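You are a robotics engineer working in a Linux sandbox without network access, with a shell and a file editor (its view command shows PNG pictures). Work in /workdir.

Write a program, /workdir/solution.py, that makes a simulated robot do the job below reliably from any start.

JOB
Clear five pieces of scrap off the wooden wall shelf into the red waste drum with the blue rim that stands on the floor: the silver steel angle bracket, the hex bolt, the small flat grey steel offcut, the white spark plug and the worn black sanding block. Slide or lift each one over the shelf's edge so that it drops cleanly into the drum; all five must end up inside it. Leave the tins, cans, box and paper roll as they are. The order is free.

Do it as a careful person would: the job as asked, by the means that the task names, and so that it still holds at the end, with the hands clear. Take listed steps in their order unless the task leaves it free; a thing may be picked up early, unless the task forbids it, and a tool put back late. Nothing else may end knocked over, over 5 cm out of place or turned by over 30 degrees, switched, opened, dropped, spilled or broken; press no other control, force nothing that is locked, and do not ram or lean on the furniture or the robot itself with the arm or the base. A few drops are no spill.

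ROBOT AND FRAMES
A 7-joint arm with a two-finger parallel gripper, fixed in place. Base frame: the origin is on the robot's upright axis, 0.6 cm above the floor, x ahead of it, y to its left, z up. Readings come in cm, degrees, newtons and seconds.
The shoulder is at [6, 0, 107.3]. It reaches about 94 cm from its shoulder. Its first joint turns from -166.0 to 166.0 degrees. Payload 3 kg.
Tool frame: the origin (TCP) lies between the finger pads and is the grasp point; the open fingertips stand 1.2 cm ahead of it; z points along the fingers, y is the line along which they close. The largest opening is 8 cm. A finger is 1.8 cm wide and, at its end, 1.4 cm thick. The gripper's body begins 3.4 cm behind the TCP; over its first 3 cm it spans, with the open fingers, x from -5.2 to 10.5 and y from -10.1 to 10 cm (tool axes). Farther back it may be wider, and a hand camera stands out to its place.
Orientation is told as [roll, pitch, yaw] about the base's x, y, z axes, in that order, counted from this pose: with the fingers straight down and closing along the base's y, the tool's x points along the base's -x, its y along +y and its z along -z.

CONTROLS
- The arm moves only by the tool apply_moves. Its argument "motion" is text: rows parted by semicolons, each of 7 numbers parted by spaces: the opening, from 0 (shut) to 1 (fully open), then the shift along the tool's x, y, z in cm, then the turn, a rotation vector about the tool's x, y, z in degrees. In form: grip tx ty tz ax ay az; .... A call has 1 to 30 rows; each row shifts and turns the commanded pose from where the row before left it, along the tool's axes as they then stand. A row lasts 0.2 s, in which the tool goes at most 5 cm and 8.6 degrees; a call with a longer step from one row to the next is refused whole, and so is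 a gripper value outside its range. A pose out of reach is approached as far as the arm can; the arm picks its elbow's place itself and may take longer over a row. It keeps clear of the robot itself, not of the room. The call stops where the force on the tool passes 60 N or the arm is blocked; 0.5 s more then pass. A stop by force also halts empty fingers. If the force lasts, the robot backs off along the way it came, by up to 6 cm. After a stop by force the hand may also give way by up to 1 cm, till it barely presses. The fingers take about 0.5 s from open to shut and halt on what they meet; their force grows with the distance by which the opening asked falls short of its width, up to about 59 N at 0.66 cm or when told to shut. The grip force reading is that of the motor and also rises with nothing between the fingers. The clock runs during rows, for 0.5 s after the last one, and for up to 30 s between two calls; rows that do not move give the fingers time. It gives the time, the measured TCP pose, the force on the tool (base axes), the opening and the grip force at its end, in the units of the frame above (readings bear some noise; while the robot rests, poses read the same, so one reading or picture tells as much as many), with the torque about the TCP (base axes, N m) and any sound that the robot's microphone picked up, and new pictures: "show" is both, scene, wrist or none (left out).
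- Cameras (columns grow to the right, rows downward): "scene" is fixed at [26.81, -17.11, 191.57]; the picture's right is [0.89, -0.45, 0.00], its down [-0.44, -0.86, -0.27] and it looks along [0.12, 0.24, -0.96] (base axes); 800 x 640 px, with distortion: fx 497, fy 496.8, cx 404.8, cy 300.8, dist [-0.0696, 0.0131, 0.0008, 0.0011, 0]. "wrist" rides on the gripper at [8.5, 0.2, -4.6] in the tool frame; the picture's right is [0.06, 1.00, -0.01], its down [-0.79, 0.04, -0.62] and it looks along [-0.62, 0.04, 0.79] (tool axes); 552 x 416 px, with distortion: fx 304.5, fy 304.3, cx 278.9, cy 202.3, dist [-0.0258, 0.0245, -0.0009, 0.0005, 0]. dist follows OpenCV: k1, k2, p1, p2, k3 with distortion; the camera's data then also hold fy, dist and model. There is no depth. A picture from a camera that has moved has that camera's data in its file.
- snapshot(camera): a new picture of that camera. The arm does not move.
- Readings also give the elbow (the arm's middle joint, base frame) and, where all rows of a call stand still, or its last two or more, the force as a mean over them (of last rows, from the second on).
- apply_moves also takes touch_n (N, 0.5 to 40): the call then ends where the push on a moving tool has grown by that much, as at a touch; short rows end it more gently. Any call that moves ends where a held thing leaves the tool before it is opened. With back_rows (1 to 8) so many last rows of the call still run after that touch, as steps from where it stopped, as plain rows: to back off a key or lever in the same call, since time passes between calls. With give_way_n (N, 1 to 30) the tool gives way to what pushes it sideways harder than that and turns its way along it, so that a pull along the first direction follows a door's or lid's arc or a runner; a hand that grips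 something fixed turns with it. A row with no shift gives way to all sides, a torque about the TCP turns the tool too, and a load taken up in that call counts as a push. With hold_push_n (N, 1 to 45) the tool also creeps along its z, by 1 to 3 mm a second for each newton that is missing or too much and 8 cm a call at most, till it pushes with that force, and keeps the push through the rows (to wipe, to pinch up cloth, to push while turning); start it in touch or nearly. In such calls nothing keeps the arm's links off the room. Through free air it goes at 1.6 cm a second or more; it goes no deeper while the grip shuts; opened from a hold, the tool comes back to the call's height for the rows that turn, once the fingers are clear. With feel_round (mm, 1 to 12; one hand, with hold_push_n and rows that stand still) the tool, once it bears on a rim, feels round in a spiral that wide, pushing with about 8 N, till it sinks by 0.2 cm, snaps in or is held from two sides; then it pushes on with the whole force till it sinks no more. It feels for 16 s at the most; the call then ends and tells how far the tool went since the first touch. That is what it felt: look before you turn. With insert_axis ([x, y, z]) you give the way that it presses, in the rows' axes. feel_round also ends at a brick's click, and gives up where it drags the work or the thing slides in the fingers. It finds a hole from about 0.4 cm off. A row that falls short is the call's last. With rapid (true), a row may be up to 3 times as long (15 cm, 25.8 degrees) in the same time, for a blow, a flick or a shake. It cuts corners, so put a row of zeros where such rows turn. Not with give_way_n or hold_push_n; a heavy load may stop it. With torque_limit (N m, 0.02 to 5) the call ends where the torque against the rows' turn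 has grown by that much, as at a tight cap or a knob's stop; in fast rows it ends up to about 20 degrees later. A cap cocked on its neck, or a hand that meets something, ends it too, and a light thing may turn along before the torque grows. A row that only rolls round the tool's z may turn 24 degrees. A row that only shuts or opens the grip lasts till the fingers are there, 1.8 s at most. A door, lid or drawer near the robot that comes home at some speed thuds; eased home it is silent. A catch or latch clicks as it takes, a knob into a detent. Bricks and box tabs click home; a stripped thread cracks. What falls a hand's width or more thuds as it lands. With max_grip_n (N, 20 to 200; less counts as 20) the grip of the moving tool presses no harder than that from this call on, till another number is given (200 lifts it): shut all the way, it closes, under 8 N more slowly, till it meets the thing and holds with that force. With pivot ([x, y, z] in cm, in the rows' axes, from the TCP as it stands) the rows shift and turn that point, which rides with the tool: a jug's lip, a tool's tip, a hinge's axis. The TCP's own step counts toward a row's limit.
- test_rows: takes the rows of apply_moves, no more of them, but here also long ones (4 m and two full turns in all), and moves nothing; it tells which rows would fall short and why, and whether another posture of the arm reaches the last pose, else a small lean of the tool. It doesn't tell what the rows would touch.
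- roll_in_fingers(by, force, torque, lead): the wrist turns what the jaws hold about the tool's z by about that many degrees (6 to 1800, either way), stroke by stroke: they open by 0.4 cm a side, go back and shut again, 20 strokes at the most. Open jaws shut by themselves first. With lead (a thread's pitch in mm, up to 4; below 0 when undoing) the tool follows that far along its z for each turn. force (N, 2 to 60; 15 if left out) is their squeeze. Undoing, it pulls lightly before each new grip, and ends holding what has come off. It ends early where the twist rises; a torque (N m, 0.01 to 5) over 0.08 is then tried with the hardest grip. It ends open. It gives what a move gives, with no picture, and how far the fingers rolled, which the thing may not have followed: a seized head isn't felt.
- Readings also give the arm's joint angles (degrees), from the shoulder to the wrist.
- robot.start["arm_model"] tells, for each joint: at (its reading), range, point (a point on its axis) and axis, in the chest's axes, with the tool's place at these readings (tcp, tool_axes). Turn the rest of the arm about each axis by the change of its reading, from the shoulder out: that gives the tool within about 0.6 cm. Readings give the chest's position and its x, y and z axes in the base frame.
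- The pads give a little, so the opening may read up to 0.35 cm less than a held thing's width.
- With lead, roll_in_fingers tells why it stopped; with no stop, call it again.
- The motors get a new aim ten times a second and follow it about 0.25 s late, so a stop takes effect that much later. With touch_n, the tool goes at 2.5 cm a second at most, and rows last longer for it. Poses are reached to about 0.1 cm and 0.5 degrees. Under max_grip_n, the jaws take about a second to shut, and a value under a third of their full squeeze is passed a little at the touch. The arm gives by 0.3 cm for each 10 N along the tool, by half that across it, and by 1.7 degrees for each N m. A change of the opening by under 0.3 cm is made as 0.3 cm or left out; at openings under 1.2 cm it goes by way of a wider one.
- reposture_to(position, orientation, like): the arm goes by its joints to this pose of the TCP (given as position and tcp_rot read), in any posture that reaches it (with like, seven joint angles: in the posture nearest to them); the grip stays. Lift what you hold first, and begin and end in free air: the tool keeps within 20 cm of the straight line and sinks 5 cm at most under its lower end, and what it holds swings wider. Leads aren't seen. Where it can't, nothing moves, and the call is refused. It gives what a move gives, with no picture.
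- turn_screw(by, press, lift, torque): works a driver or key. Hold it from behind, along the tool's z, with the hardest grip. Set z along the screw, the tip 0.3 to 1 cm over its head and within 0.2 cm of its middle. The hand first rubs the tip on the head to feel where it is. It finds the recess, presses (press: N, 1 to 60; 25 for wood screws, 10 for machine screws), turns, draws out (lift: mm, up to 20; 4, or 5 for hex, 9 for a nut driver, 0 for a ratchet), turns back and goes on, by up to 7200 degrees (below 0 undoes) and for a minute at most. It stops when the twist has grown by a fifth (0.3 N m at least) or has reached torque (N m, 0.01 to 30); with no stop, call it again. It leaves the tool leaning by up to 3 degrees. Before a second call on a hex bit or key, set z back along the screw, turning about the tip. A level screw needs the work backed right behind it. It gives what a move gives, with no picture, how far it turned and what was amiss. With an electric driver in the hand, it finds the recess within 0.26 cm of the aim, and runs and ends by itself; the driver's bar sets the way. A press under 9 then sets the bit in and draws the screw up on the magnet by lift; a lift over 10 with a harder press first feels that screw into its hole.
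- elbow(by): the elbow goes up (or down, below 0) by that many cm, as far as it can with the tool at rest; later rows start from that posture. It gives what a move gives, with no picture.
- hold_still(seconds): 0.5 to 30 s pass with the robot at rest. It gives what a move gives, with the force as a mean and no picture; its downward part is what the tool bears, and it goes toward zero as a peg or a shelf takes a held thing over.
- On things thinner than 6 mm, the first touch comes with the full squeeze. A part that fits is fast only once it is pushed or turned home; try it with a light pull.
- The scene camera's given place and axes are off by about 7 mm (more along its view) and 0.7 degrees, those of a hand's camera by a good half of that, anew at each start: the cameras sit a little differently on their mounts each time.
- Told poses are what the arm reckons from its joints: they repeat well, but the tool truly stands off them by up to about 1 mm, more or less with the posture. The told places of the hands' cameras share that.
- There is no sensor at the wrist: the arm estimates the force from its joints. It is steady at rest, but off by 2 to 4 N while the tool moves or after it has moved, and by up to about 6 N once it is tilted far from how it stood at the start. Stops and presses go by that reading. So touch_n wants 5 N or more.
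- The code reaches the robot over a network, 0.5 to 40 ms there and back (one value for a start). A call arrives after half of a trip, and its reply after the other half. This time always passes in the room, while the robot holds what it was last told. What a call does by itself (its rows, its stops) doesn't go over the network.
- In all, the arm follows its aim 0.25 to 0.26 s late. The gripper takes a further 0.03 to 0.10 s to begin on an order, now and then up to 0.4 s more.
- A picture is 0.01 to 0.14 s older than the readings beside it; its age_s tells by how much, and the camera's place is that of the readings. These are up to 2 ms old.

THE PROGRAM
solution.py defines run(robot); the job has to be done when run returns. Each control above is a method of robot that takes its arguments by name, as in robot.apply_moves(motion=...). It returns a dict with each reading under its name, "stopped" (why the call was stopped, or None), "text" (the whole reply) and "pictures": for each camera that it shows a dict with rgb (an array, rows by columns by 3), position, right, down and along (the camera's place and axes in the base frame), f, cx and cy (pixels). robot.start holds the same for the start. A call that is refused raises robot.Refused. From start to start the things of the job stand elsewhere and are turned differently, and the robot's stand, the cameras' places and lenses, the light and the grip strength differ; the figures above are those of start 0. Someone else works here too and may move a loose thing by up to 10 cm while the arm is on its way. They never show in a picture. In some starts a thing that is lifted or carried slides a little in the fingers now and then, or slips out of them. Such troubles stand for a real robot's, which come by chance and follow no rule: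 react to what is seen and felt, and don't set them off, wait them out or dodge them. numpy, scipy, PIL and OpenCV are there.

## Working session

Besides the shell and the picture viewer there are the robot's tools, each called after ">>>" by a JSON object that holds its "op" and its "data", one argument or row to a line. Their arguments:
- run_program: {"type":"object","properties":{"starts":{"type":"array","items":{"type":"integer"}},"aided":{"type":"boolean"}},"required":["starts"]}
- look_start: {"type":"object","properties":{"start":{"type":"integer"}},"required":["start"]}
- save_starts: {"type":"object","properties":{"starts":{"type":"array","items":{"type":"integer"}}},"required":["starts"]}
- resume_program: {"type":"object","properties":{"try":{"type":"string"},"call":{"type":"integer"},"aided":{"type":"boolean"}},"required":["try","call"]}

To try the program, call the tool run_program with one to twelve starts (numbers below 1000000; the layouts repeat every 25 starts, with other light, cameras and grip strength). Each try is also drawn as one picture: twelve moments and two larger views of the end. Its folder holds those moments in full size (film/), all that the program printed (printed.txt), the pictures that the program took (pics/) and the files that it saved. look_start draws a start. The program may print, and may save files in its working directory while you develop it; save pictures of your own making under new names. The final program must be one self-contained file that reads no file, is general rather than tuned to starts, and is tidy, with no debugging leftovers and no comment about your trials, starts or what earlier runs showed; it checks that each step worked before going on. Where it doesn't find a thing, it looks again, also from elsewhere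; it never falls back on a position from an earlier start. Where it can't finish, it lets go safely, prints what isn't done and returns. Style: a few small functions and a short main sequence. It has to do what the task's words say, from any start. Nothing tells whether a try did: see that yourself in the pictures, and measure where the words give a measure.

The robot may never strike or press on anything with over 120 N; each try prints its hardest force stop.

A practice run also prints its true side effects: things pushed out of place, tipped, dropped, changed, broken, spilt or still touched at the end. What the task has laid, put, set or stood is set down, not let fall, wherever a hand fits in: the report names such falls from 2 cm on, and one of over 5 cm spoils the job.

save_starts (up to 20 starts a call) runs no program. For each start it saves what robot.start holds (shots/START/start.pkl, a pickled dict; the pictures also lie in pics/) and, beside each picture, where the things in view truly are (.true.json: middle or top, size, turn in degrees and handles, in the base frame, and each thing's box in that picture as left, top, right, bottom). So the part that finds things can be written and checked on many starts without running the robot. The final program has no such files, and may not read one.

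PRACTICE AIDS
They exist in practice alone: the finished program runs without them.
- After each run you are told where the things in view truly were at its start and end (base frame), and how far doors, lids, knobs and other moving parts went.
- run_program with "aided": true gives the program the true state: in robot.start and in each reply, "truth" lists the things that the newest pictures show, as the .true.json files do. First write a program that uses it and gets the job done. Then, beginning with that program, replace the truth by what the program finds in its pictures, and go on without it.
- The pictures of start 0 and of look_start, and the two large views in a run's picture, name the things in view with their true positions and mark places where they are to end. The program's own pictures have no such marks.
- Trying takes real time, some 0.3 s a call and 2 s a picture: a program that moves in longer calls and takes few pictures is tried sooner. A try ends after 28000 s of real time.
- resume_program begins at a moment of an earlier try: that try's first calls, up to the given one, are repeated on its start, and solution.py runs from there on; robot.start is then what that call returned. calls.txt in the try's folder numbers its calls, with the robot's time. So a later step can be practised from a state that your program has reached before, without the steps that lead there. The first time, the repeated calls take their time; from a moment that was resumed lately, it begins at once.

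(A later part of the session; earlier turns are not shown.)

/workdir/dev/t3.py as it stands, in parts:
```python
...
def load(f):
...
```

```bash
cd /workdir/dev; cat c_view.py d_things.py
```

```text
# ---------------------------------------------------------------- pictures

class View:
    """A picture freed of distortion, with its camera's pose and the part of it that the arm doesn't hide."""

    def __init__(self, camera, picture, arm_balls):
        self.camera = camera
        self.told = np.array(picture["position"]), np.array([picture["right"], picture["down"], picture["along"]])
        self.origin, self.axes = self.told
        self.focal = np.array([picture["f"], picture.get("fy", picture["f"])])
        self.centre = np.array([picture["cx"], picture["cy"]])
        lens = np.block([[np.diag(self.focal), self.centre[:, None]], [UP]])
        rgb = cv2.undistort(np.ascontiguousarray(picture["rgb"]), lens, np.array(picture.get("dist", np.zeros(5)), float))
        self.rgb = rgb
        self.logs = np.log(cv2.GaussianBlur(rgb.astype(np.float32), (0, 0), 0.8) + 4)
        self.warmth = self.logs[..., 0] - self.logs[..., 2]
        self.open = np.ones_like(self.warmth)
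        rows, columns = self.open.shape
        rays = self.rays(grid(np.arange(rows), np.arange(columns))[:, ::-1])
        self.steepness = (np.clip(-unit(rays)[:, 2], 0, 1) ** 3).reshape(rows, columns).astype(np.float32)
        for ball in arm_balls:
            depth = (ball[:3] - self.origin) @ self.axes[2]
            if depth > 2 * ball[3]:
                paint(self.open, self.pixels(ball[:3] + SPHERE * (ball[3] + 0.3 + depth / 40)), 0)

    def correct(self, error):
        """Take the camera's mounting error (shift and rotation vector, in its own axes) into account."""
        origin, axes = self.told
        self.origin, self.axes = origin + error[:3] @ axes, Rotation.from_rotvec(error[3:], degrees=True).as_matrix() @ axes

    def pixels(self, points):
        local = (points - self.origin) @ self.axes.T
        return local[..., :2] / np.maximum(local[..., 2:], 1.0) * self.focal + self.centre

    def scale(self, points):
        """Pixels to the centimetre at these points."""
        return self.focal[0] / np.linalg.norm(points - self.origin, axis=-1)

    def rays(self, pixels):
        return np.c_[(pixels - self.centre) / self.focal, np.ones(len(pixels))] @ self.axes

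    def on_level(self, pixels, height):
        rays = self.rays(pixels)
        return self.origin + rays * (height - self.origin[2]) / rays[:, 2:]

    def sample(self, image, points):
        """The image's values at a 2-D array of points; 0 outside it."""
        return cv2.remap(image, self.pixels(points).astype(np.float32), None, cv2.INTER_LINEAR)


def paint(image, pixels, value):
    cv2.fillConvexPoly(image, cv2.convexHull(np.round(pixels * 16).astype(np.int32)), value, shift=4)


def brown(view):
    """+1 where the picture is browner than the room at large, -1 where not, 0 where the arm is."""
    red, yellow = (d - np.median(d) for d in np.moveaxis(-np.diff(view.logs), -1, 0))
    return np.where((red + yellow > 0.3) & (red > 0.08) & (yellow > 0.05), view.open, -view.open)


def rough_shelf(views):
    """Score and pose (x, y, z, yaw of the front left corner) of the long brown board with a bare front edge."""
    u, v = np.arange(-140, 140.0), np.arange(15, 130.0)
    level = grid(u, v, [SHELF_NOMINAL_HEIGHT]).reshape(len(u), len(v), 3)
    pattern = np.zeros((round(SHELF_LENGTH) + 12, round(SHELF_DEPTH) + 6), np.float32)
    pattern[:, :16] = -1
    pattern[6:-6, 6:] = 0.2
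    pattern[6:-6, 6:12] = 1
    images, best = [brown(view) for view in views], (-np.inf, None)
    for yaw in np.arange(-180, 180, 1.0):
        points = level @ turn("z", yaw).T
        top = np.clip(sum(view.sample(image, points) for view, image in zip(views, images)), -0.3, 1)
        score = cv2.matchTemplate(top, pattern, cv2.TM_CCORR) / pattern.clip(0).sum()
        i, j = np.unravel_index(score.argmax(), score.shape)
        if score[i, j] > best[0]:
            best = score[i, j], np.array([*points[i + 6, j + 6], yaw])
    return best


def grain_matches(views, shelf, reach):
    """Pairs of pixels in two views that show the same bit of wood grain, sought up to reach cm apart."""
    cell, half, span = 0.2, 18, round(reach / 0.2)
    u, v = np.arange(-5, SHELF_LENGTH + 5, cell), np.arange(-5, SHELF_DEPTH + 5, cell)
    points = placed(grid(u, v, [0]), shelf).reshape(len(u), len(v), 3)
    inside = np.outer((u > 1) & (u < SHELF_LENGTH - 1), (v > 1) & (v < SHELF_DEPTH - 1))
    tops = []
    for view in views:
        wood = cv2.erode((view.sample(view.grey * view.open, points) < -0.5).astype(np.float32), np.ones((7, 7))) * inside
        bright = view.sample(view.logs[..., 0] + view.logs[..., 1], points) * wood
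        fine, broad = (cv2.GaussianBlur(bright, (0, 0), s) / (cv2.GaussianBlur(wood, (0, 0), s) + 1e-6) for s in (1.2, 5))
        tops.append(((fine - broad) * wood, cv2.blur(wood, (2 * half, 2 * half))))
    matches = []
    for a, b in itertools.combinations(range(len(views)), 2):
        pairs = []
        for i, j in itertools.product(range(48, len(u) - 44, 25), range(48, len(v) - 44, 25)):
            if min(tops[a][1][i, j], tops[b][1][i, j]) < 0.75:
                continue
            area, patch = (tops[k][0][i - w:i + w, j - w:j + w] for k, w in ((b, half + span), (a, half)))
            alike = cv2.matchTemplate(area, patch, cv2.TM_CCOEFF_NORMED)
            m, n = np.unravel_index(alike.argmax(), alike.shape)
            if alike[m, n] > 0.55 and 0 < min(m, n) and max(m, n) < 2 * span:
                peak = [k - span + (s[0] - s[2]) / (2 * (s[0] - 2 * s[1] + s[2]) - 1e-9)
                        for k, s in ((m, alike[m - 1:m + 2, n]), (n, alike[m, n - 1:n + 2]))]
                pairs.append([points[i, j], points[i, j] + turn("z", shelf[3]) @ [*peak, 0] * cell])
        if pairs:
            pairs = np.array(pairs)
            matches.append((views[a], views[a].pixels(pairs[:, 0]), views[b], views[b].pixels(pairs[:, 1])))
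    return matches


def calibrate(views, shelf):
    """The cameras' mounting errors and the shelf's height that make the wood grain agree in all views."""
    spread = np.array([0.3, 0.3, 0.6] + [0.35] * 3 + [0.6, 0.6, 1.2] + [0.6] * 3 + [3.0])
    guess = np.r_[np.zeros(12), shelf[2]]

    def misfit(x, matches):
        for view in views:
            view.correct(x[:6] if view.camera == "wrist" else x[6:12])
        apart = [(a.on_level(pa, x[12]) - b.on_level(pb, x[12]))[:, :2].ravel() for a, pa, b, pb in matches]
        return np.concatenate(apart + [0.1 * (x - guess) / spread])

    x = guess
    for reach, scale in ((4.0, 0.3), (1.0, 0.1)):
        matches = grain_matches(views, np.r_[shelf[:2], x[12], shelf[3]], reach)
        x = least_squares(misfit, x, loss="soft_l1", f_scale=scale, args=(matches,)).x
        x = least_squares(misfit, x, loss="cauchy", f_scale=scale, args=(matches,)).x
    misfit(x, [])
    return {"wrist": x[:6], "scene": x[6:12]}, x[12]


def wood_levels(views, shelf):
    """Warmth of the grey things and of the wood, as one camera shows them."""
    points = placed(grid(np.arange(2, SHELF_LENGTH - 2, 0.5), np.arange(2, SHELF_DEPTH - 2, 0.5), [0]), shelf)[None]
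    warmth = np.concatenate([view.sample(view.warmth, points)[view.sample(view.open, points) > 0.99] for view in views])
    grey, wood = np.percentile(warmth, [8, 70])
    for _ in range(5):
        cut = (grey + wood) / 2
        grey, wood = np.median(warmth[warmth < cut]), np.median(warmth[warmth >= cut])
    return grey, wood


def greyness(view, levels):
    grey, wood = levels
    return np.clip(((wood - view.warmth) / (wood - grey) - 0.45) * 5, -1, 1).astype(np.float32)


# ---------------------------------------------------------------- shapes, and finding them by their outlines

def slab(x, y, z):
    return grid(x, y, z)


def ring(radius, corners=16):
    angles = np.linspace(0, 2 * np.pi, corners, endpoint=False)
    return radius * np.c_[np.cos(angles), np.sin(angles)]


def upright(radius, height):
    return np.array([(x, y, z) for z in (0, height) for x, y in ring(radius)])


def rod(ends, heights, radius):
    return np.array([(x, y, z + h) for x, h in zip(ends, heights) for y, z in ring(radius, 8)])


# Each shape is a list of convex parts, given by their corners, with x along the thing.
SHELF = [slab((0, SHELF_LENGTH), (0, SHELF_DEPTH), (-2.5, 0))]
SURELY_SHELF = [slab((0.4, SHELF_LENGTH - 0.4), (0.3, SHELF_DEPTH - 0.5), (-2.2, 0))]
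ROLL, BOX = "paper roll", "box"
BLOCK, BRACKET, PLUG, BOLT, OFFCUT = SCRAP = "sanding block", "angle bracket", "spark plug", "hex bolt", "steel offcut"
STANDING = {BOX: [slab((-4, 4), (-6, 6), (0, 27))], "big tin": [upright(6, 14)], "small tin": [upright(5, 7)],
            **{f"can {k}": [upright(3.2, 20)] for k in (1, 2, 3)}}
SHAPES = {
    **STANDING,
    ROLL: [upright(6, 72)],
    BLOCK: [np.vstack([slab((-6.05, 6.05), (-2.6, 2.6), (0.4, 2.9)), slab((-5.4, 5.4), (-3.3, 3.3), (0.4, 2.9)),
                       slab((-5.4, 5.4), (-2.6, 2.6), (3.4,))])],
    BRACKET: [slab((-7, 7), (-2.2, 2.2), (0, 0.4)), slab((6.6, 7), (-2.2, 2.2), (0, 5))],
    PLUG: [rod((-4.15, -3.3), (0.5, 0.5), 0.3), rod((-3.3, 0.3), (0.55, 0.75), 0.55),
           rod((0.3, 1.8), (0.8, 0.85), 0.9), rod((1.8, 4.1), (0.85, 0.95), 0.6)],
    BOLT: [rod((-2, 1.3), (0.6, 1.05), 0.6), rod((1.3, 2), (1.05, 1.15), 1.15)],
    OFFCUT: [np.vstack([slab((-2.5, 2.5), (-1,), (0, 0.3)), slab((-2.5, 1.7), (1,), (0, 0.3))])],
}


def outline(view, parts, pose):
    """The window of the picture in which the shape shows, and its mask there."""
    corners = [view.pixels(placed(part, pose)) for part in parts]
    every, size = np.vstack(corners), view.open.shape[::-1]
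    low, high = (np.clip(edge, 0, size).astype(int) for edge in (every.min(0) - 1, every.max(0) + 3))
    window, (width, height) = np.s_[low[1]:high[1], low[0]:high[0]], high - low
    if not width * height:
        return window, np.zeros((height, width), np.float32)
    fine = 4 if width * height < 6000 else 2
    mask = np.zeros((height * fine, width * fine), np.uint8)
    for pixels in corners:
        paint(mask, (pixels - low + 0.5) * fine - 0.5, 255)
    return window, cv2.resize(mask, (width, height), interpolation=cv2.INTER_AREA) * np.float32(1 / 255)


def covered(view, parts, pose):
    window, mask = outline(view, parts, pose)
    image = np.zeros_like(view.open)
    image[window] = mask
    return image


def cover(evidence, parts, pose):
    """The sum of the evidence, a list of (view, image), inside the shape's outlines."""
    total = 0.0
    for view, image in evidence:
        window, mask = outline(view, parts, pose)
        total += float(np.vdot(image[window], mask))
    return total


def fit(evidence, parts, pose, step=1.0, fineness=0.03):
    """Shift and turn the shape on its level to where it covers most evidence; returns (score, pose)."""
    def moved(x):
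        return np.r_[placed([x[0], x[1], 0], pose), pose[3] + x[2]]
    twist = 0 if is_round(parts) else step * 60 / np.abs(np.vstack(parts)[:, :2]).max()
    score, x = climb(lambda x: cover(evidence, parts, moved(x)), np.zeros(3), [step, step, twist], fineness)
    return score, moved(x)


def is_round(parts):
    return np.ptp(np.linalg.norm(parts[0][:, :2], axis=1)) < 0.01 and len(parts[0]) > 8


def search(evidence, parts, shelf, near=None):
    """The best place for the shape anywhere on the shelf, or about near; returns (score, pose)."""
    step = np.clip(np.ptp(np.vstack(parts)[:, 1]) / 4, 0.6, 1.5)
    spots = placed(grid(np.arange(-1, SHELF_LENGTH + 1, step), np.arange(-1, SHELF_DEPTH, step), [0]), shelf)
    middle = parts[0][:, 2].mean()
    core = np.array([spots + UP * min(middle, 1), spots + UP * max(min(middle, 1), middle / 2)])
    seen = np.vstack([view.sample(image, core) for view, image in evidence])
    likely = seen.sum(0) + np.minimum(seen, 0).sum(0) > 0.3
    if near is not None:
        likely &= np.linalg.norm(spots - near[:3], axis=1) < 16
    if not likely.any():
        return 0.0, None
    spots, rng = spots[likely], np.random.default_rng(0)
    probes = np.vstack([rng.dirichlet(np.full(len(part), 1 / len(part)), 80 // len(parts)) @ part for part in parts])
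    yaws = [0] if is_round(parts) else np.arange(0, 360, 15)
    rough = np.concatenate([sum(view.sample(image, spots[:, None] + placed(probes, [0, 0, 0, yaw])).sum(1) * view.scale(spots) ** 2
                                for view, image in evidence) for yaw in yaws])
    poses = np.c_[np.tile(spots, (len(yaws), 1)), np.repeat(yaws, len(spots))]
    tried = []
    while len(tried) < (4 if is_round(parts) else 10) and rough.max() > -np.inf:
        pose = poses[rough.argmax()]
        tried.append(fit(evidence, parts, pose, step, 0.4))
        rough[(np.linalg.norm(poses[:, :2] - pose[:2], axis=1) < 4 * step) & (np.cos(np.radians(poses[:, 3] - pose[3])) > 0.6)] = -np.inf
    return max((fit(evidence, parts, pose, step / 2, 0.05) for _, pose in sorted(tried, key=first)[-2:]), key=first)


def first(pair):
    return pair[0]


def find_drum(views, shelf):
    """Middle (x, y, z) and radius of the drum's rim, from its blue collar; None if it doesn't show."""
    evidence = []
    for view in views:
        blue = np.clip((np.percentile(view.warmth, 30) - view.warmth - 0.4) * 5, -1, 1)
        evidence.append((view, (blue * view.open * (1 - covered(view, SHELF, shelf))).astype(np.float32)))

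    def collar(radius):
        top, low = (np.c_[ring(r, 20), np.full(20, z)] for r, z in ((radius, 0), (radius - 1, -COLLAR)))
        return [np.array([top[k - 1], top[k], low[k - 1], low[k]]) for k in range(20)]

    spots = placed(grid(np.arange(0, SHELF_LENGTH + 20, 2.5), np.arange(-90, 15, 2.5), [0]), shelf) * [1, 1, 0]
    spots = np.vstack([spots + UP * z for z in (48, 54, 60, 66)])
    probes = np.array([part.mean(0) for part in collar(18)])
    rough = sum(view.sample(cv2.blur(image.clip(0), (7, 7)), spots[:, None] + probes).sum(1) for view, image in evidence)
    score, drum = climb(lambda x: cover(evidence, collar(x[3]), [*x[:3], 0]), [*spots[rough.argmax()], 18], [2, 2, 4, 1], 0.03)
    return drum if score > 0.4 * cover([(v, np.abs(e)) for v, e in evidence], collar(drum[3]), [*drum[:3], 0]) + 200 else None


class Room:
    """Where the shelf, the drum and the things on the shelf were last seen."""

    def __init__(self, views, shelf):
        self.levels = {c: wood_levels([v for v in views if v.camera == c], shelf) for c in ("wrist", "scene")}
        for view in views:
            view.grey = greyness(view, self.levels[view.camera])
        self.errors, height = calibrate(views, shelf)
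        wood = [(view, -view.grey * view.open) for view in views]
        self.shelf = fit(wood, SHELF, np.r_[shelf[:2], height, shelf[3]], 3, 0.01)[1]
        self.drum = find_drum(views, self.shelf)
        self.things = {}
        self.find(views, [*STANDING, BLOCK])
        for name in [ROLL, *STANDING, BRACKET, PLUG]:
            self.find(views, [name])
        self.find(views, [BOLT, OFFCUT])

    def evidence(self, views, name):
        """Per view: positive where the named thing may well show, negative where it can't be."""
        result = []
        for view in views:
            others = np.zeros_like(view.open)
            for other, pose in self.things.items():
                if other != name:
                    others += covered(view, SHAPES[other], pose)
            if name == ROLL:
                image = -view.grey * (1 - covered(view, SHELF, self.shelf))
            else:
                image = np.minimum(view.grey, covered(view, SURELY_SHELF, self.shelf)) * (view.steepness if name in SCRAP else 1)
            result.append((view, image * view.open * (cv2.dilate(others, np.ones((3, 3))) == 0)))
        return result

    def find(self, views, names):
        """Place the named things one by one, always the one next that explains most of what is left."""
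        bounds = dict.fromkeys(names, np.inf)
        fresh = {}
        while bounds:
            name = max(bounds, key=bounds.get)
            if name not in fresh:
                bounds[name], fresh[name] = search(self.evidence(views, name), SHAPES[name], self.shelf)
                continue
            if fresh[name] is not None and self.agreement(views, name, fresh[name]) > 0.3:
                self.things[name] = fresh[name]
            del bounds[name]
            fresh = {}

    def agreement(self, views, name, pose):
        """From 1, the thing shows at this pose, through 0, hidden, to -1, bare wood there."""
        evidence = self.evidence(views, name)
        weight = cover([(view, np.abs(image)) for view, image in evidence], SHAPES[name], pose)
        return cover(evidence, SHAPES[name], pose) / (weight + 15)
```

```bash
cd /workdir/dev; cat e_plan.py; cat t11.py; cat x_survey.py
```

```text
# ---------------------------------------------------------------- planning

FINGER_BALLS = 10
SLIDE_COST = 1.5
Action = collections.namedtuple("Action", "cost name pose gap width shift")
# Space to keep out of, in the shelf's frame: the wall, what hangs on it, what stands beside the shelf.
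FIXTURES = [slab((-60, 200), (SHELF_DEPTH, 60), (-90, 120)), slab((-60, 200), (29, 60), (21, 120)),
            slab((-60, 200), (19, 60), (46, 120)), slab((97, 114), (21.5, 60), (26, 50)),
            slab((133, 200), (17, 60), (-90, 120)), slab((143, 200), (-80, 60), (-90, 120)),
            slab((-60, 35), (-80, 0), (-90, -6))]
# Where a piece may be held: x along it, height of the fingertips, turn of the jaws, width, cost.
HOLDS = {
    BLOCK: [(x, z, 0, 6.7, abs(x) / 3 + z / 3) for x in (0, -1.5, 1.5, -3, 3, -4.4, 4.4) for z in (0.6, 1.4)],
    BRACKET: [(x, 0, 0, 4.4, 0.3 + abs(x - 1.7) / 3) for x in (-5.8, -4.5, -3, -1, 1, 3)]
    + [(6.8, 2, 0, 4.4, 1.5), (6.8, 2.6, 90, 0.4, 0.5)],
    PLUG: [(1.05, 0.15, 0, 1.8, 0), (-1.2, 0, 0, 1.1, 0.6), (-2.5, 0, 0, 1.1, 1.2), (3.3, 0.15, 0, 1.2, 1)],
    BOLT: [(-0.3, 0.15, 0, 1.2, 0), (-1.3, 0, 0, 1.2, 0.8)],
    OFFCUT: [(x, 0, 0, 2.0, abs(x + 0.3)) for x in (-1.6, -0.3, 1)],
}
SKEWS = {BLOCK: (0, -7, 7), BRACKET: (0, -10, 10), PLUG: (0, -15, 15, -30, 30), BOLT: (0, -20, 20), OFFCUT: (0, -12, 12, -24, 24)}

# Where shut fingers may bear on a piece to slide it.
PRESSES = {
    BLOCK: grid((0, -2.5, 2.5, -4.6, 4.6), (0, -1.8, 1.8), (3.4,)),
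    BRACKET: grid((-6, -4, -1, 2, 4.5), (0,), (0.4,)),
    PLUG: np.array([(1.05, 0, 1.6), (-1, 0, 1.25), (-2.5, 0, 1.15), (3.2, 0, 1.4)]),
    BOLT: np.array([(-0.8, 0, 1.4)]),
    OFFCUT: grid((-1.6, -0.3, 1), (0,), (0.3,)),
}


def solid(corners, pose, margin, rounded=False):
    """An upright box with rounded sides: (pose of its middle, half sizes, radius, distance to keep)."""
    half = np.ptp(corners, axis=0) / 2
    radius = half[0] * rounded
    return np.r_[placed(corners.min(0) + half, pose), pose[3]], half - [radius, radius, 0], radius, margin


def solids(room, names, margin):
    return [solid(part, room.things[name], margin + 0.5 * (name == ROLL), is_round(SHAPES[name]))
            for name in names if name in room.things for part in SHAPES[name]]


def furniture(room):
    """All that must not be touched at all."""
    result = solids(room, [*STANDING, ROLL], 0.7) + [solid(box, room.shelf, 0.7) for box in FIXTURES]
    if room.drum is not None:
        result.append(solid(upright(room.drum[3], room.drum[2]), [*room.drum[:2], 0, 0], 1, True))
    return result


def clearance(balls, obstacles):
    """For each set of balls, the least room to spare towards the obstacles (up to 8 cm); negative if they don't fit."""
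    least = np.full(balls.shape[:-2], 8.0)
    flat = balls.reshape(-1, 4)
    bounds = slab(*np.c_[flat.min(0), flat.max(0)][:3])
    for pose, half, radius, margin in obstacles:
        corners = local(bounds, pose)
        if (np.maximum(corners.min(0), -corners.max(0)) - half).max() > radius + 12:
            continue
        x, y, z = np.moveaxis(np.abs(local(flat[:, :3], pose)) - half, -1, 0)
        side = np.hypot(x.clip(0), y.clip(0)) + np.maximum(x, y).clip(max=0) - radius
        apart = np.hypot(side.clip(0), z.clip(0)) + np.maximum(side, z).clip(max=0)
        least = np.minimum(least, (apart - flat[:, 3]).reshape(balls.shape[:-1]).min(-1) - margin)
    return least


def piece_balls(name, pose):
    """The piece as small balls along its edges."""
    points = np.vstack([a + share * (b - a) for part in SHAPES[name] for a, b in itertools.combinations(part, 2)
                        for share in np.linspace(0, 1, 9)])
    points = points[np.unique(np.round(points / 1.5), axis=0, return_index=True)[1]]
    return np.c_[placed(points, pose), np.full(len(points), 0.2)]


# A hand pose is (x, y, z, two tilt angles, spin about the upright), so that paths are straight lines in it.

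def frames(poses):
    tilt = Rotation.from_rotvec(np.c_[poses[:, 3:5], np.zeros(len(poses))], degrees=True).as_matrix()
    return poses[:, :3], tilt @ turn("z", poses[:, 5:]) @ FINGERS_DOWN


def hand_poses(p, R, last_joint=-45):
    """The inverse of frames, with the spin wound so that the last joint comes to lie about the given angle."""
    axis = np.cross(-UP, R[:, :, 2])
    tilt = axis * np.degrees(np.arccos(np.clip(-R[:, 2, 2:], -1, 1))) / (np.linalg.norm(axis, axis=1, keepdims=True) + 1e-9)
    spun = Rotation.from_rotvec(-tilt, degrees=True).as_matrix() @ R @ FINGERS_DOWN
    usual = np.degrees(np.arctan2(p[:, 1], p[:, 0])) - last_joint
    return np.c_[p, tilt[:, :2], (np.degrees(np.arctan2(spun[:, 1, 0], spun[:, 0, 0])) - usual + 180) % 360 - 180 + usual]


def shifted(pose, shift):
    return pose + np.r_[shift, 0, 0, 0]


def dense(waypoints, step):
    """Poses along the waypoints, at most step cm and 2 * step degrees apart."""
    legs = [np.array(waypoints[:1])]
    for a, b in zip(waypoints, waypoints[1:]):
        count = np.ceil(max(np.linalg.norm((b - a)[:3]), np.linalg.norm((b - a)[3:]) / 2) / step - 1e-6)
        legs.append(np.linspace(a, b, int(count) + 1)[1:])
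    return np.vstack(legs)


def lowest_tip(R, gap):
    """The point of the fingertips that touches a level top first, from the TCP."""
    corners = slab((-0.9, 0.9), (-gap / 2 - 1.4, gap / 2 + 1.4), (1.2,)) @ R.mT
    lowest = corners[..., 2:] < corners[..., 2:].min(1, keepdims=True) + 0.03
    return (corners * lowest).sum(1) / lowest.sum(1)


def room_for_hand(room, name, balls):
    """Room to spare for the hand at work on the named piece; negative where it would touch something else."""
    spare = clearance(balls, furniture(room))
    fits = clearance(balls, solids(room, set(SCRAP) - {name}, 0.3)) > 0
    fits &= clearance(balls[:, FINGER_BALLS:], solids(room, [name], 0.2) + [solid(SHELF[0], room.shelf, 0.4)]) > 0
    return np.where(fits, spare, -1)


def tightness(spare):
    return np.where(spare > 0, 3 * np.exp(-spare.clip(0)), np.inf)


def grasps(room, arm, name):
    """The ways to take the piece where it lies, best first."""
    pose, found = room.things[name], []
    for (across, width), holds in itertools.groupby(HOLDS[name], lambda hold: hold[2:4]):
        holds = np.array(list(holds))
        for skew in SKEWS[name]:
            gap = min(8, (width + 1.8 * np.sin(np.radians(abs(skew)))) / np.cos(np.radians(skew)) + 1.6)
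            index, flip, lean = grid(range(len(holds)), (0, 180), np.arange(-60, 61, 10)).T
            x, z, _, _, cost = holds[index.astype(int)].T
            R = turn("yz", np.c_[lean, pose[3] + across + skew + flip]) @ FINGERS_DOWN
            p = placed(np.c_[x, 0 * x, z], pose) - lowest_tip(R, gap) * [0.5, 0.5, 1]
            cost = cost + abs(skew) / 15 + (lean / 35) ** 2 + tightness(room_for_hand(room, name, carried(arm.hand(gap), p, R)))
            found += [Action(c, name, at, gap, width, None) for c, at in zip(cost, hand_poses(p, R)) if c < np.inf]
    return sorted(found, key=first)


def better_places(room, arm, name):
    """Straight shifts that bring the piece to where it is easier to take, as (cost, shift), best first."""
    pose, found = room.things[name], []
    others = solids(room, set(room.things) - {name}, 0.5) + [solid(FIXTURES[0], room.shelf, 0)]
    piece = piece_balls(name, pose)
    for heading, length in grid(np.arange(-190, 11, 20), (4, 7, 11, 16)):
        shift = placed([length, 0, 0], [0, 0, 0, room.shelf[3] + heading])
        spare = clearance(piece + np.linspace(0, 1, 12)[:, None, None] * np.r_[shift, 0], others)
        u, v, _ = local(pose[:3] + shift, room.shelf)
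        if spare.min() >= min(0, spare[0] - 0.05) and 4 < u < SHELF_LENGTH - 4 and v > 3 + np.ptp(np.vstack(SHAPES[name])[:, 0]) / 5:
            room.things[name] = pose + np.r_[shift, 0]
            ease = min([action.cost for action in grasps(room, arm, name)] + [12 - spare[-1] / 2])
            room.things[name] = pose
            found.append((ease + length / 12 + np.exp(-spare[1:]).mean() + np.exp(-spare[-1] / 3), shift))
    return sorted(found, key=first)


def slides(room, arm, name):
    """The ways to draw the piece out under the shut fingers, best first."""
    pose = room.things[name]
    index, lean, side, spin = grid(range(len(PRESSES[name])), np.arange(-48, 49, 12), (0, -9, 9, -18, 18), np.arange(0, 360, 15)).T
    R, spots = turn("xyz", np.c_[side, lean, spin]) @ FINGERS_DOWN, placed(PRESSES[name][index.astype(int)], pose)
    p = spots - lowest_tip(R, 0)
    balls = carried(arm.hand(0), p, R)
    spare = room_for_hand(room, name, balls)
    cost = SLIDE_COST + (lean / 40) ** 2 + np.abs(side) / (20 if name in (BLOCK, BRACKET) else 10)
    best = np.argsort(cost + tightness(spare))[:400]
    found = []
    for ease, shift in better_places(room, arm, name)[:6]:
        along = [clearance(balls[best] + np.r_[shift * share, 0], furniture(room) + solids(room, set(SCRAP) - {name}, 0.3))
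                 for share in np.linspace(0.1, 1, 10)]
        aside = np.abs(np.cross(spots[best] - pose[:3], unit(shift))[:, 2])
        total = cost[best] + ease + aside / 4 + tightness(np.min([spare[best], *along], axis=0))
        found += [Action(c, name, at, 0, None, shift) for c, at in zip(total, hand_poses(p[best], R[best])) if c < np.inf]
    return sorted(found, key=first)


def way_cost(waypoints, balls, obstacles):
    """Length plus tightness of a way; a way may begin too close to something if it gets no closer."""
    poses = dense(waypoints, 1.5)
    spare = clearance(carried(balls, *frames(poses)), obstacles)
    return 1.5 * len(poses) + 4 * tightness((spare - min(0, spare[0] - 0.1)) / 1.5).sum()


def exits(room, pose, balls, obstacles):
    """Ways from this pose out into the open before the shelf, as (cost, waypoints), best first."""
    depth = local(pose[:3], room.shelf)[1]
    ways = [[pose], [pose, shifted(pose, UP * 8)]]
    for rise, aside, higher in grid((0, 6, 14), (0, -10, 10), (0, 12)):
        out = placed([aside, min(0, -16 - depth), rise + higher], [0, 0, 0, room.shelf[3]])
        ways.append([pose, shifted(pose, UP * rise), shifted(pose, out)])
    if pose[2] < room.shelf[2]:
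        ways = [[pose, shifted(pose, UP * (room.shelf[2] + above - pose[2]))] for above in (8, 20)]
    ways = [(way_cost(way, balls, obstacles), way) for way in ways]
    return sorted((way for way in ways if way[0] < np.inf), key=first)


def posture_after(room, arm, q, waypoints):
    """The posture in which the arm ends this way, or None if it can't follow it with the forearm clear."""
    postures = [np.array(q, float)]
    for p, R in zip(*frames(dense(waypoints, 4))):
        q, there = arm.solve(p[None], R[None], postures[-1], 8)
        if not there[0]:
            return None
        postures.append(q[0])
    forearm = arm.balls(np.array(postures), np.zeros((0, 4)))
    spare = clearance(forearm, furniture(room) + [solid(SHELF[0], room.shelf, 1)])
    return postures[-1] if spare.min() >= min(0, spare[0] - 0.3) else None


def route(room, arm, q, start, ending, balls):
    """Waypoints from start to the first pose of ending, from where the arm can also follow the rest of it."""
    obstacles = furniture(room) + solids(room, SCRAP, 0.5) + [solid(SHELF[0], room.shelf, 1)]
    outs, ins = (exits(room, pose, balls, obstacles)[:9] for pose in (start, ending[0]))
    ways = [(a + b + way_cost([out[-1], back[-1]], balls, obstacles), out + back[::-1]) for a, out in outs for b, back in ins]
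    for cost, way in sorted(ways, key=first)[:4]:
        if cost < np.inf and posture_after(room, arm, q, way + ending[1:]) is not None:
            return way
    return None


def hover_over(room, pose, balls):
    """A pose a little off this one, from which the hand comes in on a straight line."""
    back, front = -frames(pose[None])[1][0, :, 2], placed([0, -1, 0], [0, 0, 0, room.shelf[3]])
    ways = [unit(way) for way in (back, UP, back + UP, back + front / 2, UP + front / 2, UP + front, UP + 2 * front)]
    hovers = [shifted(pose, way * min(8, 5 / way[2])) for way in ways]
    cost, hover = min(((way_cost([pose, hover], balls, furniture(room)), hover) for hover in hovers), key=first)
    return hover if cost < np.inf else None


def within_reach(room, arm, poses):
    bearing = np.degrees(np.arctan2(poses[:, 1], poses[:, 0]))
    seed = np.tile([0.0, 0, 0, 110, 0, 70, 0], (len(poses), 1))
    seed[:, 0], seed[:, 6] = bearing, bearing - poses[:, 5]
    q, there = arm.solve(*frames(poses), seed)
    return there & (q[:, 3] > 40) & (clearance(arm.balls(q, np.zeros((0, 4))), furniture(room)) > 0)


from t5 import *
np.set_printoptions(suppress=True,precision=1,linewidth=200)
for f in sorted(glob.glob('room_*.pkl')):
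    arm,room,views,T=pickle.load(open(f,'rb')); o=[]
    al=dict(room.things)
    for n in SCRAP:
        room.things={k:v for k,v in al.items() if k==n or k not in SCRAP}
        G=grasps(room,arm,n)
        if G and G[0].cost<3: continue
        t=time.time(); S=slides(room,arm,n); t=time.time()-t
        if not S: print(f,n,'NO SLIDE',G and G[0].cost); continue
        ok=within_reach(room,arm,np.array([a.pose for a in S[:300]])); a=S[ok.argmax()]
        z=np.array([0,0,0,room.shelf[3]])
        print(f[5:-4],n,'grasp',G and round(G[0].cost,1),'slide %.1f'%a.cost,'at',local(a.pose[:3],room.things[n]),'tilt',local(np.r_[a.pose[3:5],0],z)[:2],'spin %.0f'%(a.pose[5]-z[3]-90),'shift',local(a.shift,z)[:2],'spare',room_for_hand(room,n,carried(arm.hand(0),*frames(a.pose[None]))),len(S),'t%.1f'%t)

import pickle
def pose(r): return np.array(r['position'],float), turn('xyz',r['tcp_rot'])@FINGERS_DOWN
def follow(robot,r,P,Rs,grip,log,**kw):
    i=0
    while i<len(P):
        p,R=pose(r); rows=[]
        for p1,R1 in zip(P[i:i+29],Rs[i:i+29]):
            rows.append([grip,*(R.T@(p1-p)),*Rotation.from_matrix(R.T@R1).as_rotvec(degrees=True)]); p,R=p1,R1
        rows.append([grip,0,0,0,0,0,0])
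        r=robot.apply_moves(motion=';'.join(' '.join('%.4f'%v for v in x) for x in rows),**(kw if i+29>=len(P) else {}))
        r['path']=(P[i:i+29],Rs[i:i+29]); log.append(r); i+=29
        if r['stopped']: print('STOP',r['stopped'])
    return r
def joint_move(robot,r,arm,q1,log,**kw):
    q0=np.array(r['joint angles'])
    for n in range(1,200):
        P,Rs=arm.tool(np.linspace(q0,q1,n+1))
        if np.linalg.norm(np.diff(P,axis=0),axis=1).max()<4 and np.degrees(Rotation.from_matrix(Rs[1:]@Rs[:-1].transpose(0,2,1)).magnitude().max())<7.5: break
    return follow(robot,r,P[1:],Rs[1:],1,log,**kw)
def run(robot):
    r=robot.start; log=[r]; arm=Arm(r)
    sc,yaw,o=rough_shelf(View(r['pictures']['scene'])); S=turn('z',yaw)
    p,R=pose(r); w=View(r['pictures']['wrist']); cp=R.T@(w.origin-p); cR=R.T@w.axes.T
    l=S.T@(p-o); l1=np.array([l[0],min(l[1],-8),max(l[2],30)])
    r=follow(robot,r,o+np.linspace(l,l1,8)[1:]@S.T,np.array([R]*7),1,log)
    for eye,at,up in [((16,-14,32),(36,15,0),0),((45,-12,38),(28,14,0),1),((55,-18,30),(75,15,0),1),((85,-12,40),(62,14,0),0),((90,-18,28),(108,14,0),0),((118,-12,34),(102,14,0),1),((95,-30,35),(105,-20,-35),1)]:
        eye=o+S@eye; at=o+S@at
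        for k in np.arange(0,1,.05):
            e=eye+k*(o+S@[70,-15,32]-eye); z=unit(at-e); x=unit(np.cross(S[:,1] if up else UP,z)); C=np.c_[x,np.cross(z,x),z]
            R=C@cR.T; p=e-R@cp; az=np.degrees(np.arctan2(p[1],p[0]-6))
            q,ok=arm.solve(p[None],R[None],[az,0,0,100,0,80,0])
            if ok[0] and q[0,3]>45: break
        r=joint_move(robot,r,arm,q[0],log,show='both')
    pickle.dump(log,open('log.pkl','wb'))
```

```bash
cd /workdir/dev; cat t5.py t3.py u.py; ls ../runs; ls ../runs/005_start13 ../runs/005_start13/pics; python3 -c "
import pickle
l=pickle.load(open('/workdir/runs/005_start13/log.pkl','rb'))
print(l[2]['text']); print(l[2].keys()); print(l[0]['truth'])"
```

```text
from t3 import *
import sys
NM={'steel bracket':BRACKET,'hex bolt':BOLT,'steel offcut':OFFCUT,'spark plug':PLUG,'sanding block':BLOCK,'seam sealer tin':'big tin','stone chip tin':'small tin','abrasive discs box':BOX,'masking paper roll':ROLL}
def draw(v,room,extra=()):
    im=v.rgb[:,:,::-1].copy()
    for parts,pose in [(SHAPES[n],p) for n,p in room.things.items()]+[(SHELF,room.shelf)]+([([upright(room.drum[3],0)],[*room.drum[:3],0])] if room.drum is not None else [])+list(extra):
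        for part in parts: cv2.polylines(im,[cv2.convexHull((v.pixels(placed(part,pose))*16).astype(np.int32))],True,(0,255,0),1,cv2.LINE_AA,4)
    return im
def compare(room,T):
    o=[]
    for n,t in T.items():
        if n.endswith('can'): m=min((k for k in room.things if k.startswith('can')),key=lambda k:np.linalg.norm(room.things[k][:2]-t['centre'][:2]))
        elif n in NM: m=NM[n]
        else: continue
        if m not in room.things: o.append(m+' MISSING'); continue
        p=room.things[m]
        if np.linalg.norm(p[:2]-t['centre'][:2])>.45: o.append('%s %.1f'%(m.split()[-1][:4],np.linalg.norm(p[:2]-t['centre'][:2]))+('/%.0f'%((p[3]-t['yaw']+90)%180-90) if m in(BOX,BLOCK,BRACKET,OFFCUT) else ''))
    d=T['waste drum']
    return ' '.join(o)+' drum '+str(None if room.drum is None else (room.drum-[*d['centre'][:2],d['foot_top_z'][1],d['size'][1]/2]).round(1))+' n=%d'%len(room.things)
if __name__=='__main__':
  np.set_printoptions(suppress=True,linewidth=200)
  for f in sorted(glob.glob('../runs/00[45]*/log.pkl')):
    if 'start33' in f: continue
    L,arm,views,shelf,T,lv=load(f); t=time.time(); room=Room(views,shelf); t=time.time()-t
    print(f[17:-8],'t%.0f'%t,compare(room,T),'\n    agree',' '.join('%s %.2f'%(n[-4:],a) for n,p in room.things.items() if (a:=room.agreement(views,n,p))<.8))
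    pickle.dump((arm,room,views,T),open('room_%s.pkl'%f[17:-8],'wb'))
from core import *
import pickle,glob,time
def load(f):
    L=pickle.load(open(f,'rb')); arm=Arm(L[0])
    def V(r,c): return View(c,r['pictures'][c],arm.balls(np.array([r['joint angles']]),arm.hand(8))[0])
    sc,shelf=rough_shelf([V(L[0],'scene')])
    P=[r for r in L[1:] if r['pictures']]
    views=[V(r,'wrist') for r in P]+[V(P[0],'scene'),V(P[5],'scene')]
    lv={c:wood_levels([v for v in views if v.camera==c],shelf) for c in('wrist','scene')}
    for v in views: v.grey=greyness(v,lv[v.camera])
    T={t['name']:t for r in L for t in r['truth']}
    return L,arm,views,shelf,T,lv
if __name__=='__main__':
  np.set_printoptions(suppress=True,linewidth=200)
  for f in sorted(glob.glob('../runs/00[45]*/log.pkl')):
    if 'start33' in f: continue
    L,arm,views,shelf,T,lv=load(f); t=time.time()
    e,h=calibrate(views,shelf); print(f[8:-8],'dh %.2f'%(h-T['steel bracket']['foot_top_z'][0]),'t %.1f'%(time.time()-t),np.round(list(lv.values()),2).ravel())
import numpy as np, cv2, pickle, json
from scipy.spatial.transform import Rotation as Rot
R0=np.diag([-1.,1,-1])
def pose(r): return np.array(r['position'],float), Rot.from_euler('xyz',r['tcp_rot'],degrees=True).as_matrix()@R0
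def proj(c,P):
    P=np.asarray(P,float); M=np.array([c['right'],c['down'],c['along']])
    q=(P-c['position'])@M.T
    x=q[...,0]/q[...,2]; y=q[...,1]/q[...,2]; k1,k2,p1,p2,k3=c['dist']; r2=x*x+y*y
    s=1+r2*(k1+r2*(k2+r2*k3))
    return np.stack([c['f']*(x*s+2*p1*x*y+p2*(r2+2*x*x))+c['cx'], c['fy']*(y*s+p1*(r2+2*y*y)+2*p2*x*y)+c['cy']],-1)
def rect(c,O,U,V,ur,vr,res,img=None):
    u,v=np.meshgrid(np.arange(ur[0],ur[1],res),np.arange(vr[0],vr[1],res))
    uv=proj(c,O+u[...,None]*U+v[...,None]*V).astype(np.float32)
    return cv2.remap(np.ascontiguousarray(c['rgb'][:,:,::-1]) if img is None else img,uv[...,0],uv[...,1],cv2.INTER_CUBIC)
def start(s): return pickle.load(open(f'/workdir/shots/{s}/start.pkl','rb'))
def truth(s): return json.load(open(f'/workdir/shots/{s}/pics/000_scene.true.json'))['things']
003_start0
004_start3
004_start6
005_start1
005_start10
005_start11
005_start13
005_start14
005_start15
005_start17
005_start25
005_start33
005_start37
005_start4
005_start7
../runs/005_start13:
calls.txt
film
film.png
log.pkl
pics
printed.txt
solution.py

../runs/005_start13/pics:
000_scene.json
000_scene.png
000_wrist.json
000_wrist.png
002_scene.json
002_scene.png
002_wrist.json
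002_wrist.png
003_scene.json
003_scene.png
003_wrist.json
003_wrist.png
004_scene.json
004_scene.png
004_wrist.json
004_wrist.png
005_scene.json
005_scene.png
005_wrist.json
005_wrist.png
006_scene.json
006_scene.png
006_wrist.json
006_wrist.png
007_scene.json
007_scene.png
007_wrist.json
007_wrist.png
008_scene.json
008_scene.png
008_wrist.json
008_wrist.png
t: 6.4
position: [11.65, 64.27, 121.6]
tcp_rot: [2.8, -13.9, 7.7]
contact_force: [0.1, 1.4, -0.3]
wrist_torque: [-0.17, -0.07, -0.07]
finger_gap: 7.99
gripper_force: 0.0
joint angles: [62.7, 14.1, 30.9, 82.7, -21.0, 81.5, 87.0]
elbow: [8.89, 14.88, 136.19]
joints allow a turn about the tool's z of: [30.0, -310.0]
chest position: [-0.01, 0.0, 107.3]
chest axes: [[1.0, 0.0001, 0.0], [-0.0001, 1.0, 0.0], [0.0, 0.0, 1.0]]
dict_keys(['stopped', 'text', 't', 'position', 'tcp_rot', 'contact_force', 'wrist_torque', 'finger_gap', 'gripper_force', 'joint angles', 'elbow', "joints allow a turn about the tool's z of", 'chest position', 'chest axes', 'truth', 'pictures', 'path'])
[{'name': 'steel bracket', 'centre': [90.9, 0.7, 95.2], 'size': [14.0, 4.4, 5.0], 'yaw': 84.0, 'tilt': 0, 'foot_top_z': [92.7, 97.7]}, {'name': 'waste drum', 'centre': [40.9, -18.8, 31.1], 'size': [35.0, 34.2, 60.7], 'yaw': -68.0, 'tilt': 0, 'foot_top_z': [0.7, 61.4]}, {'name': 'hex bolt', 'centre': [71.1, 15.8, 93.6], 'size': [2.2, 2.6, 4.3], 'yaw': -38.0, 'tilt': 98, 'foot_top_z': [92.2, 95.1]}, {'name': 'steel offcut', 'centre': [89.5, 19.4, 92.9], 'size': [4.8, 1.9, 0.3], 'yaw': -110.0, 'tilt': 0, 'foot_top_z': [92.7, 93.0]}, {'name': 'spark plug', 'centre': [55.3, 30.1, 93.5], 'size': [1.9, 1.6, 8.3], 'yaw': -48.0, 'tilt': 93, 'foot_top_z': [92.0, 95.0]}, {'name': 'sanding block', 'centre': [34.2, 60.7, 94.4], 'size': [12.4, 6.8, 3.4], 'yaw': -147.0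, 'tilt': 0, 'foot_top_z': [92.7, 96.1]}, {'name': 'seam sealer tin', 'centre': [57.3, 44.5, 99.7], 'size': [12.0, 12.0, 14.0], 'yaw': -63.0, 'tilt': 0, 'foot_top_z': [92.7, 106.7]}, {'name': 'abrasive discs box', 'centre': [71.1, 33.4, 106.2], 'size': [8.0, 12.0, 27.0], 'yaw': -107.0, 'tilt': 0, 'foot_top_z': [92.7, 119.7]}, {'name': 'zinc spray can', 'centre': [51.9, 60.6, 102.7], 'size': [6.4, 6.4, 20.0], 'yaw': -71.0, 'tilt': 0, 'foot_top_z': [92.7, 112.7]}, {'name': 'combination spanner', 'centre': [61.0, 63.4, 128.7], 'size': [25.8, 3.8, 0.7], 'yaw': 42.0, 'tilt': 90, 'foot_top_z': [115.8, 141.6]}, {'name': 'cavity wax can', 'centre': [74.9, 46.0, 102.7], 'size': [6.4, 6.4, 20.0], 'yaw': -13.0, 'tilt': 0, 'foot_top_z': [92.7, 112.7]}, {'name': 'combination spanner', 'centre': [57.3, 67.5, 129.2], 'size': [24.7, 3.6, 0.7], 'yaw': -137.0, 'tilt': 90, 'foot_top_z': [116.8, 141.6]}]
```

>>> {"op": "look_start", "data": {
  "start": 13
}}

```text
t: 0.0
position: [39.62, 29.2, 119.63]
tcp_rot: [0.0, 0.1, 0.0]
contact_force: [0.0, 0.0, 0.0]
wrist_torque: [0.0, 0.0, 0.0]
finger_gap: 7.99
gripper_force: 0.1
joint angles: [39.1, -20.8, 1.6, 122.1, 0.6, 78.7, 40.5]
elbow: [3.08, -2.1, 139.82]
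chest position: [-0.01, 0.0, 107.3]
chest axes: [[1.0, 0.0001, 0.0], [-0.0001, 1.0, 0.0], [0.0, 0.0, 1.0]]
pictures: runs/009_start13/pics/000_scene.png, runs/009_start13/pics/000_wrist.png
```

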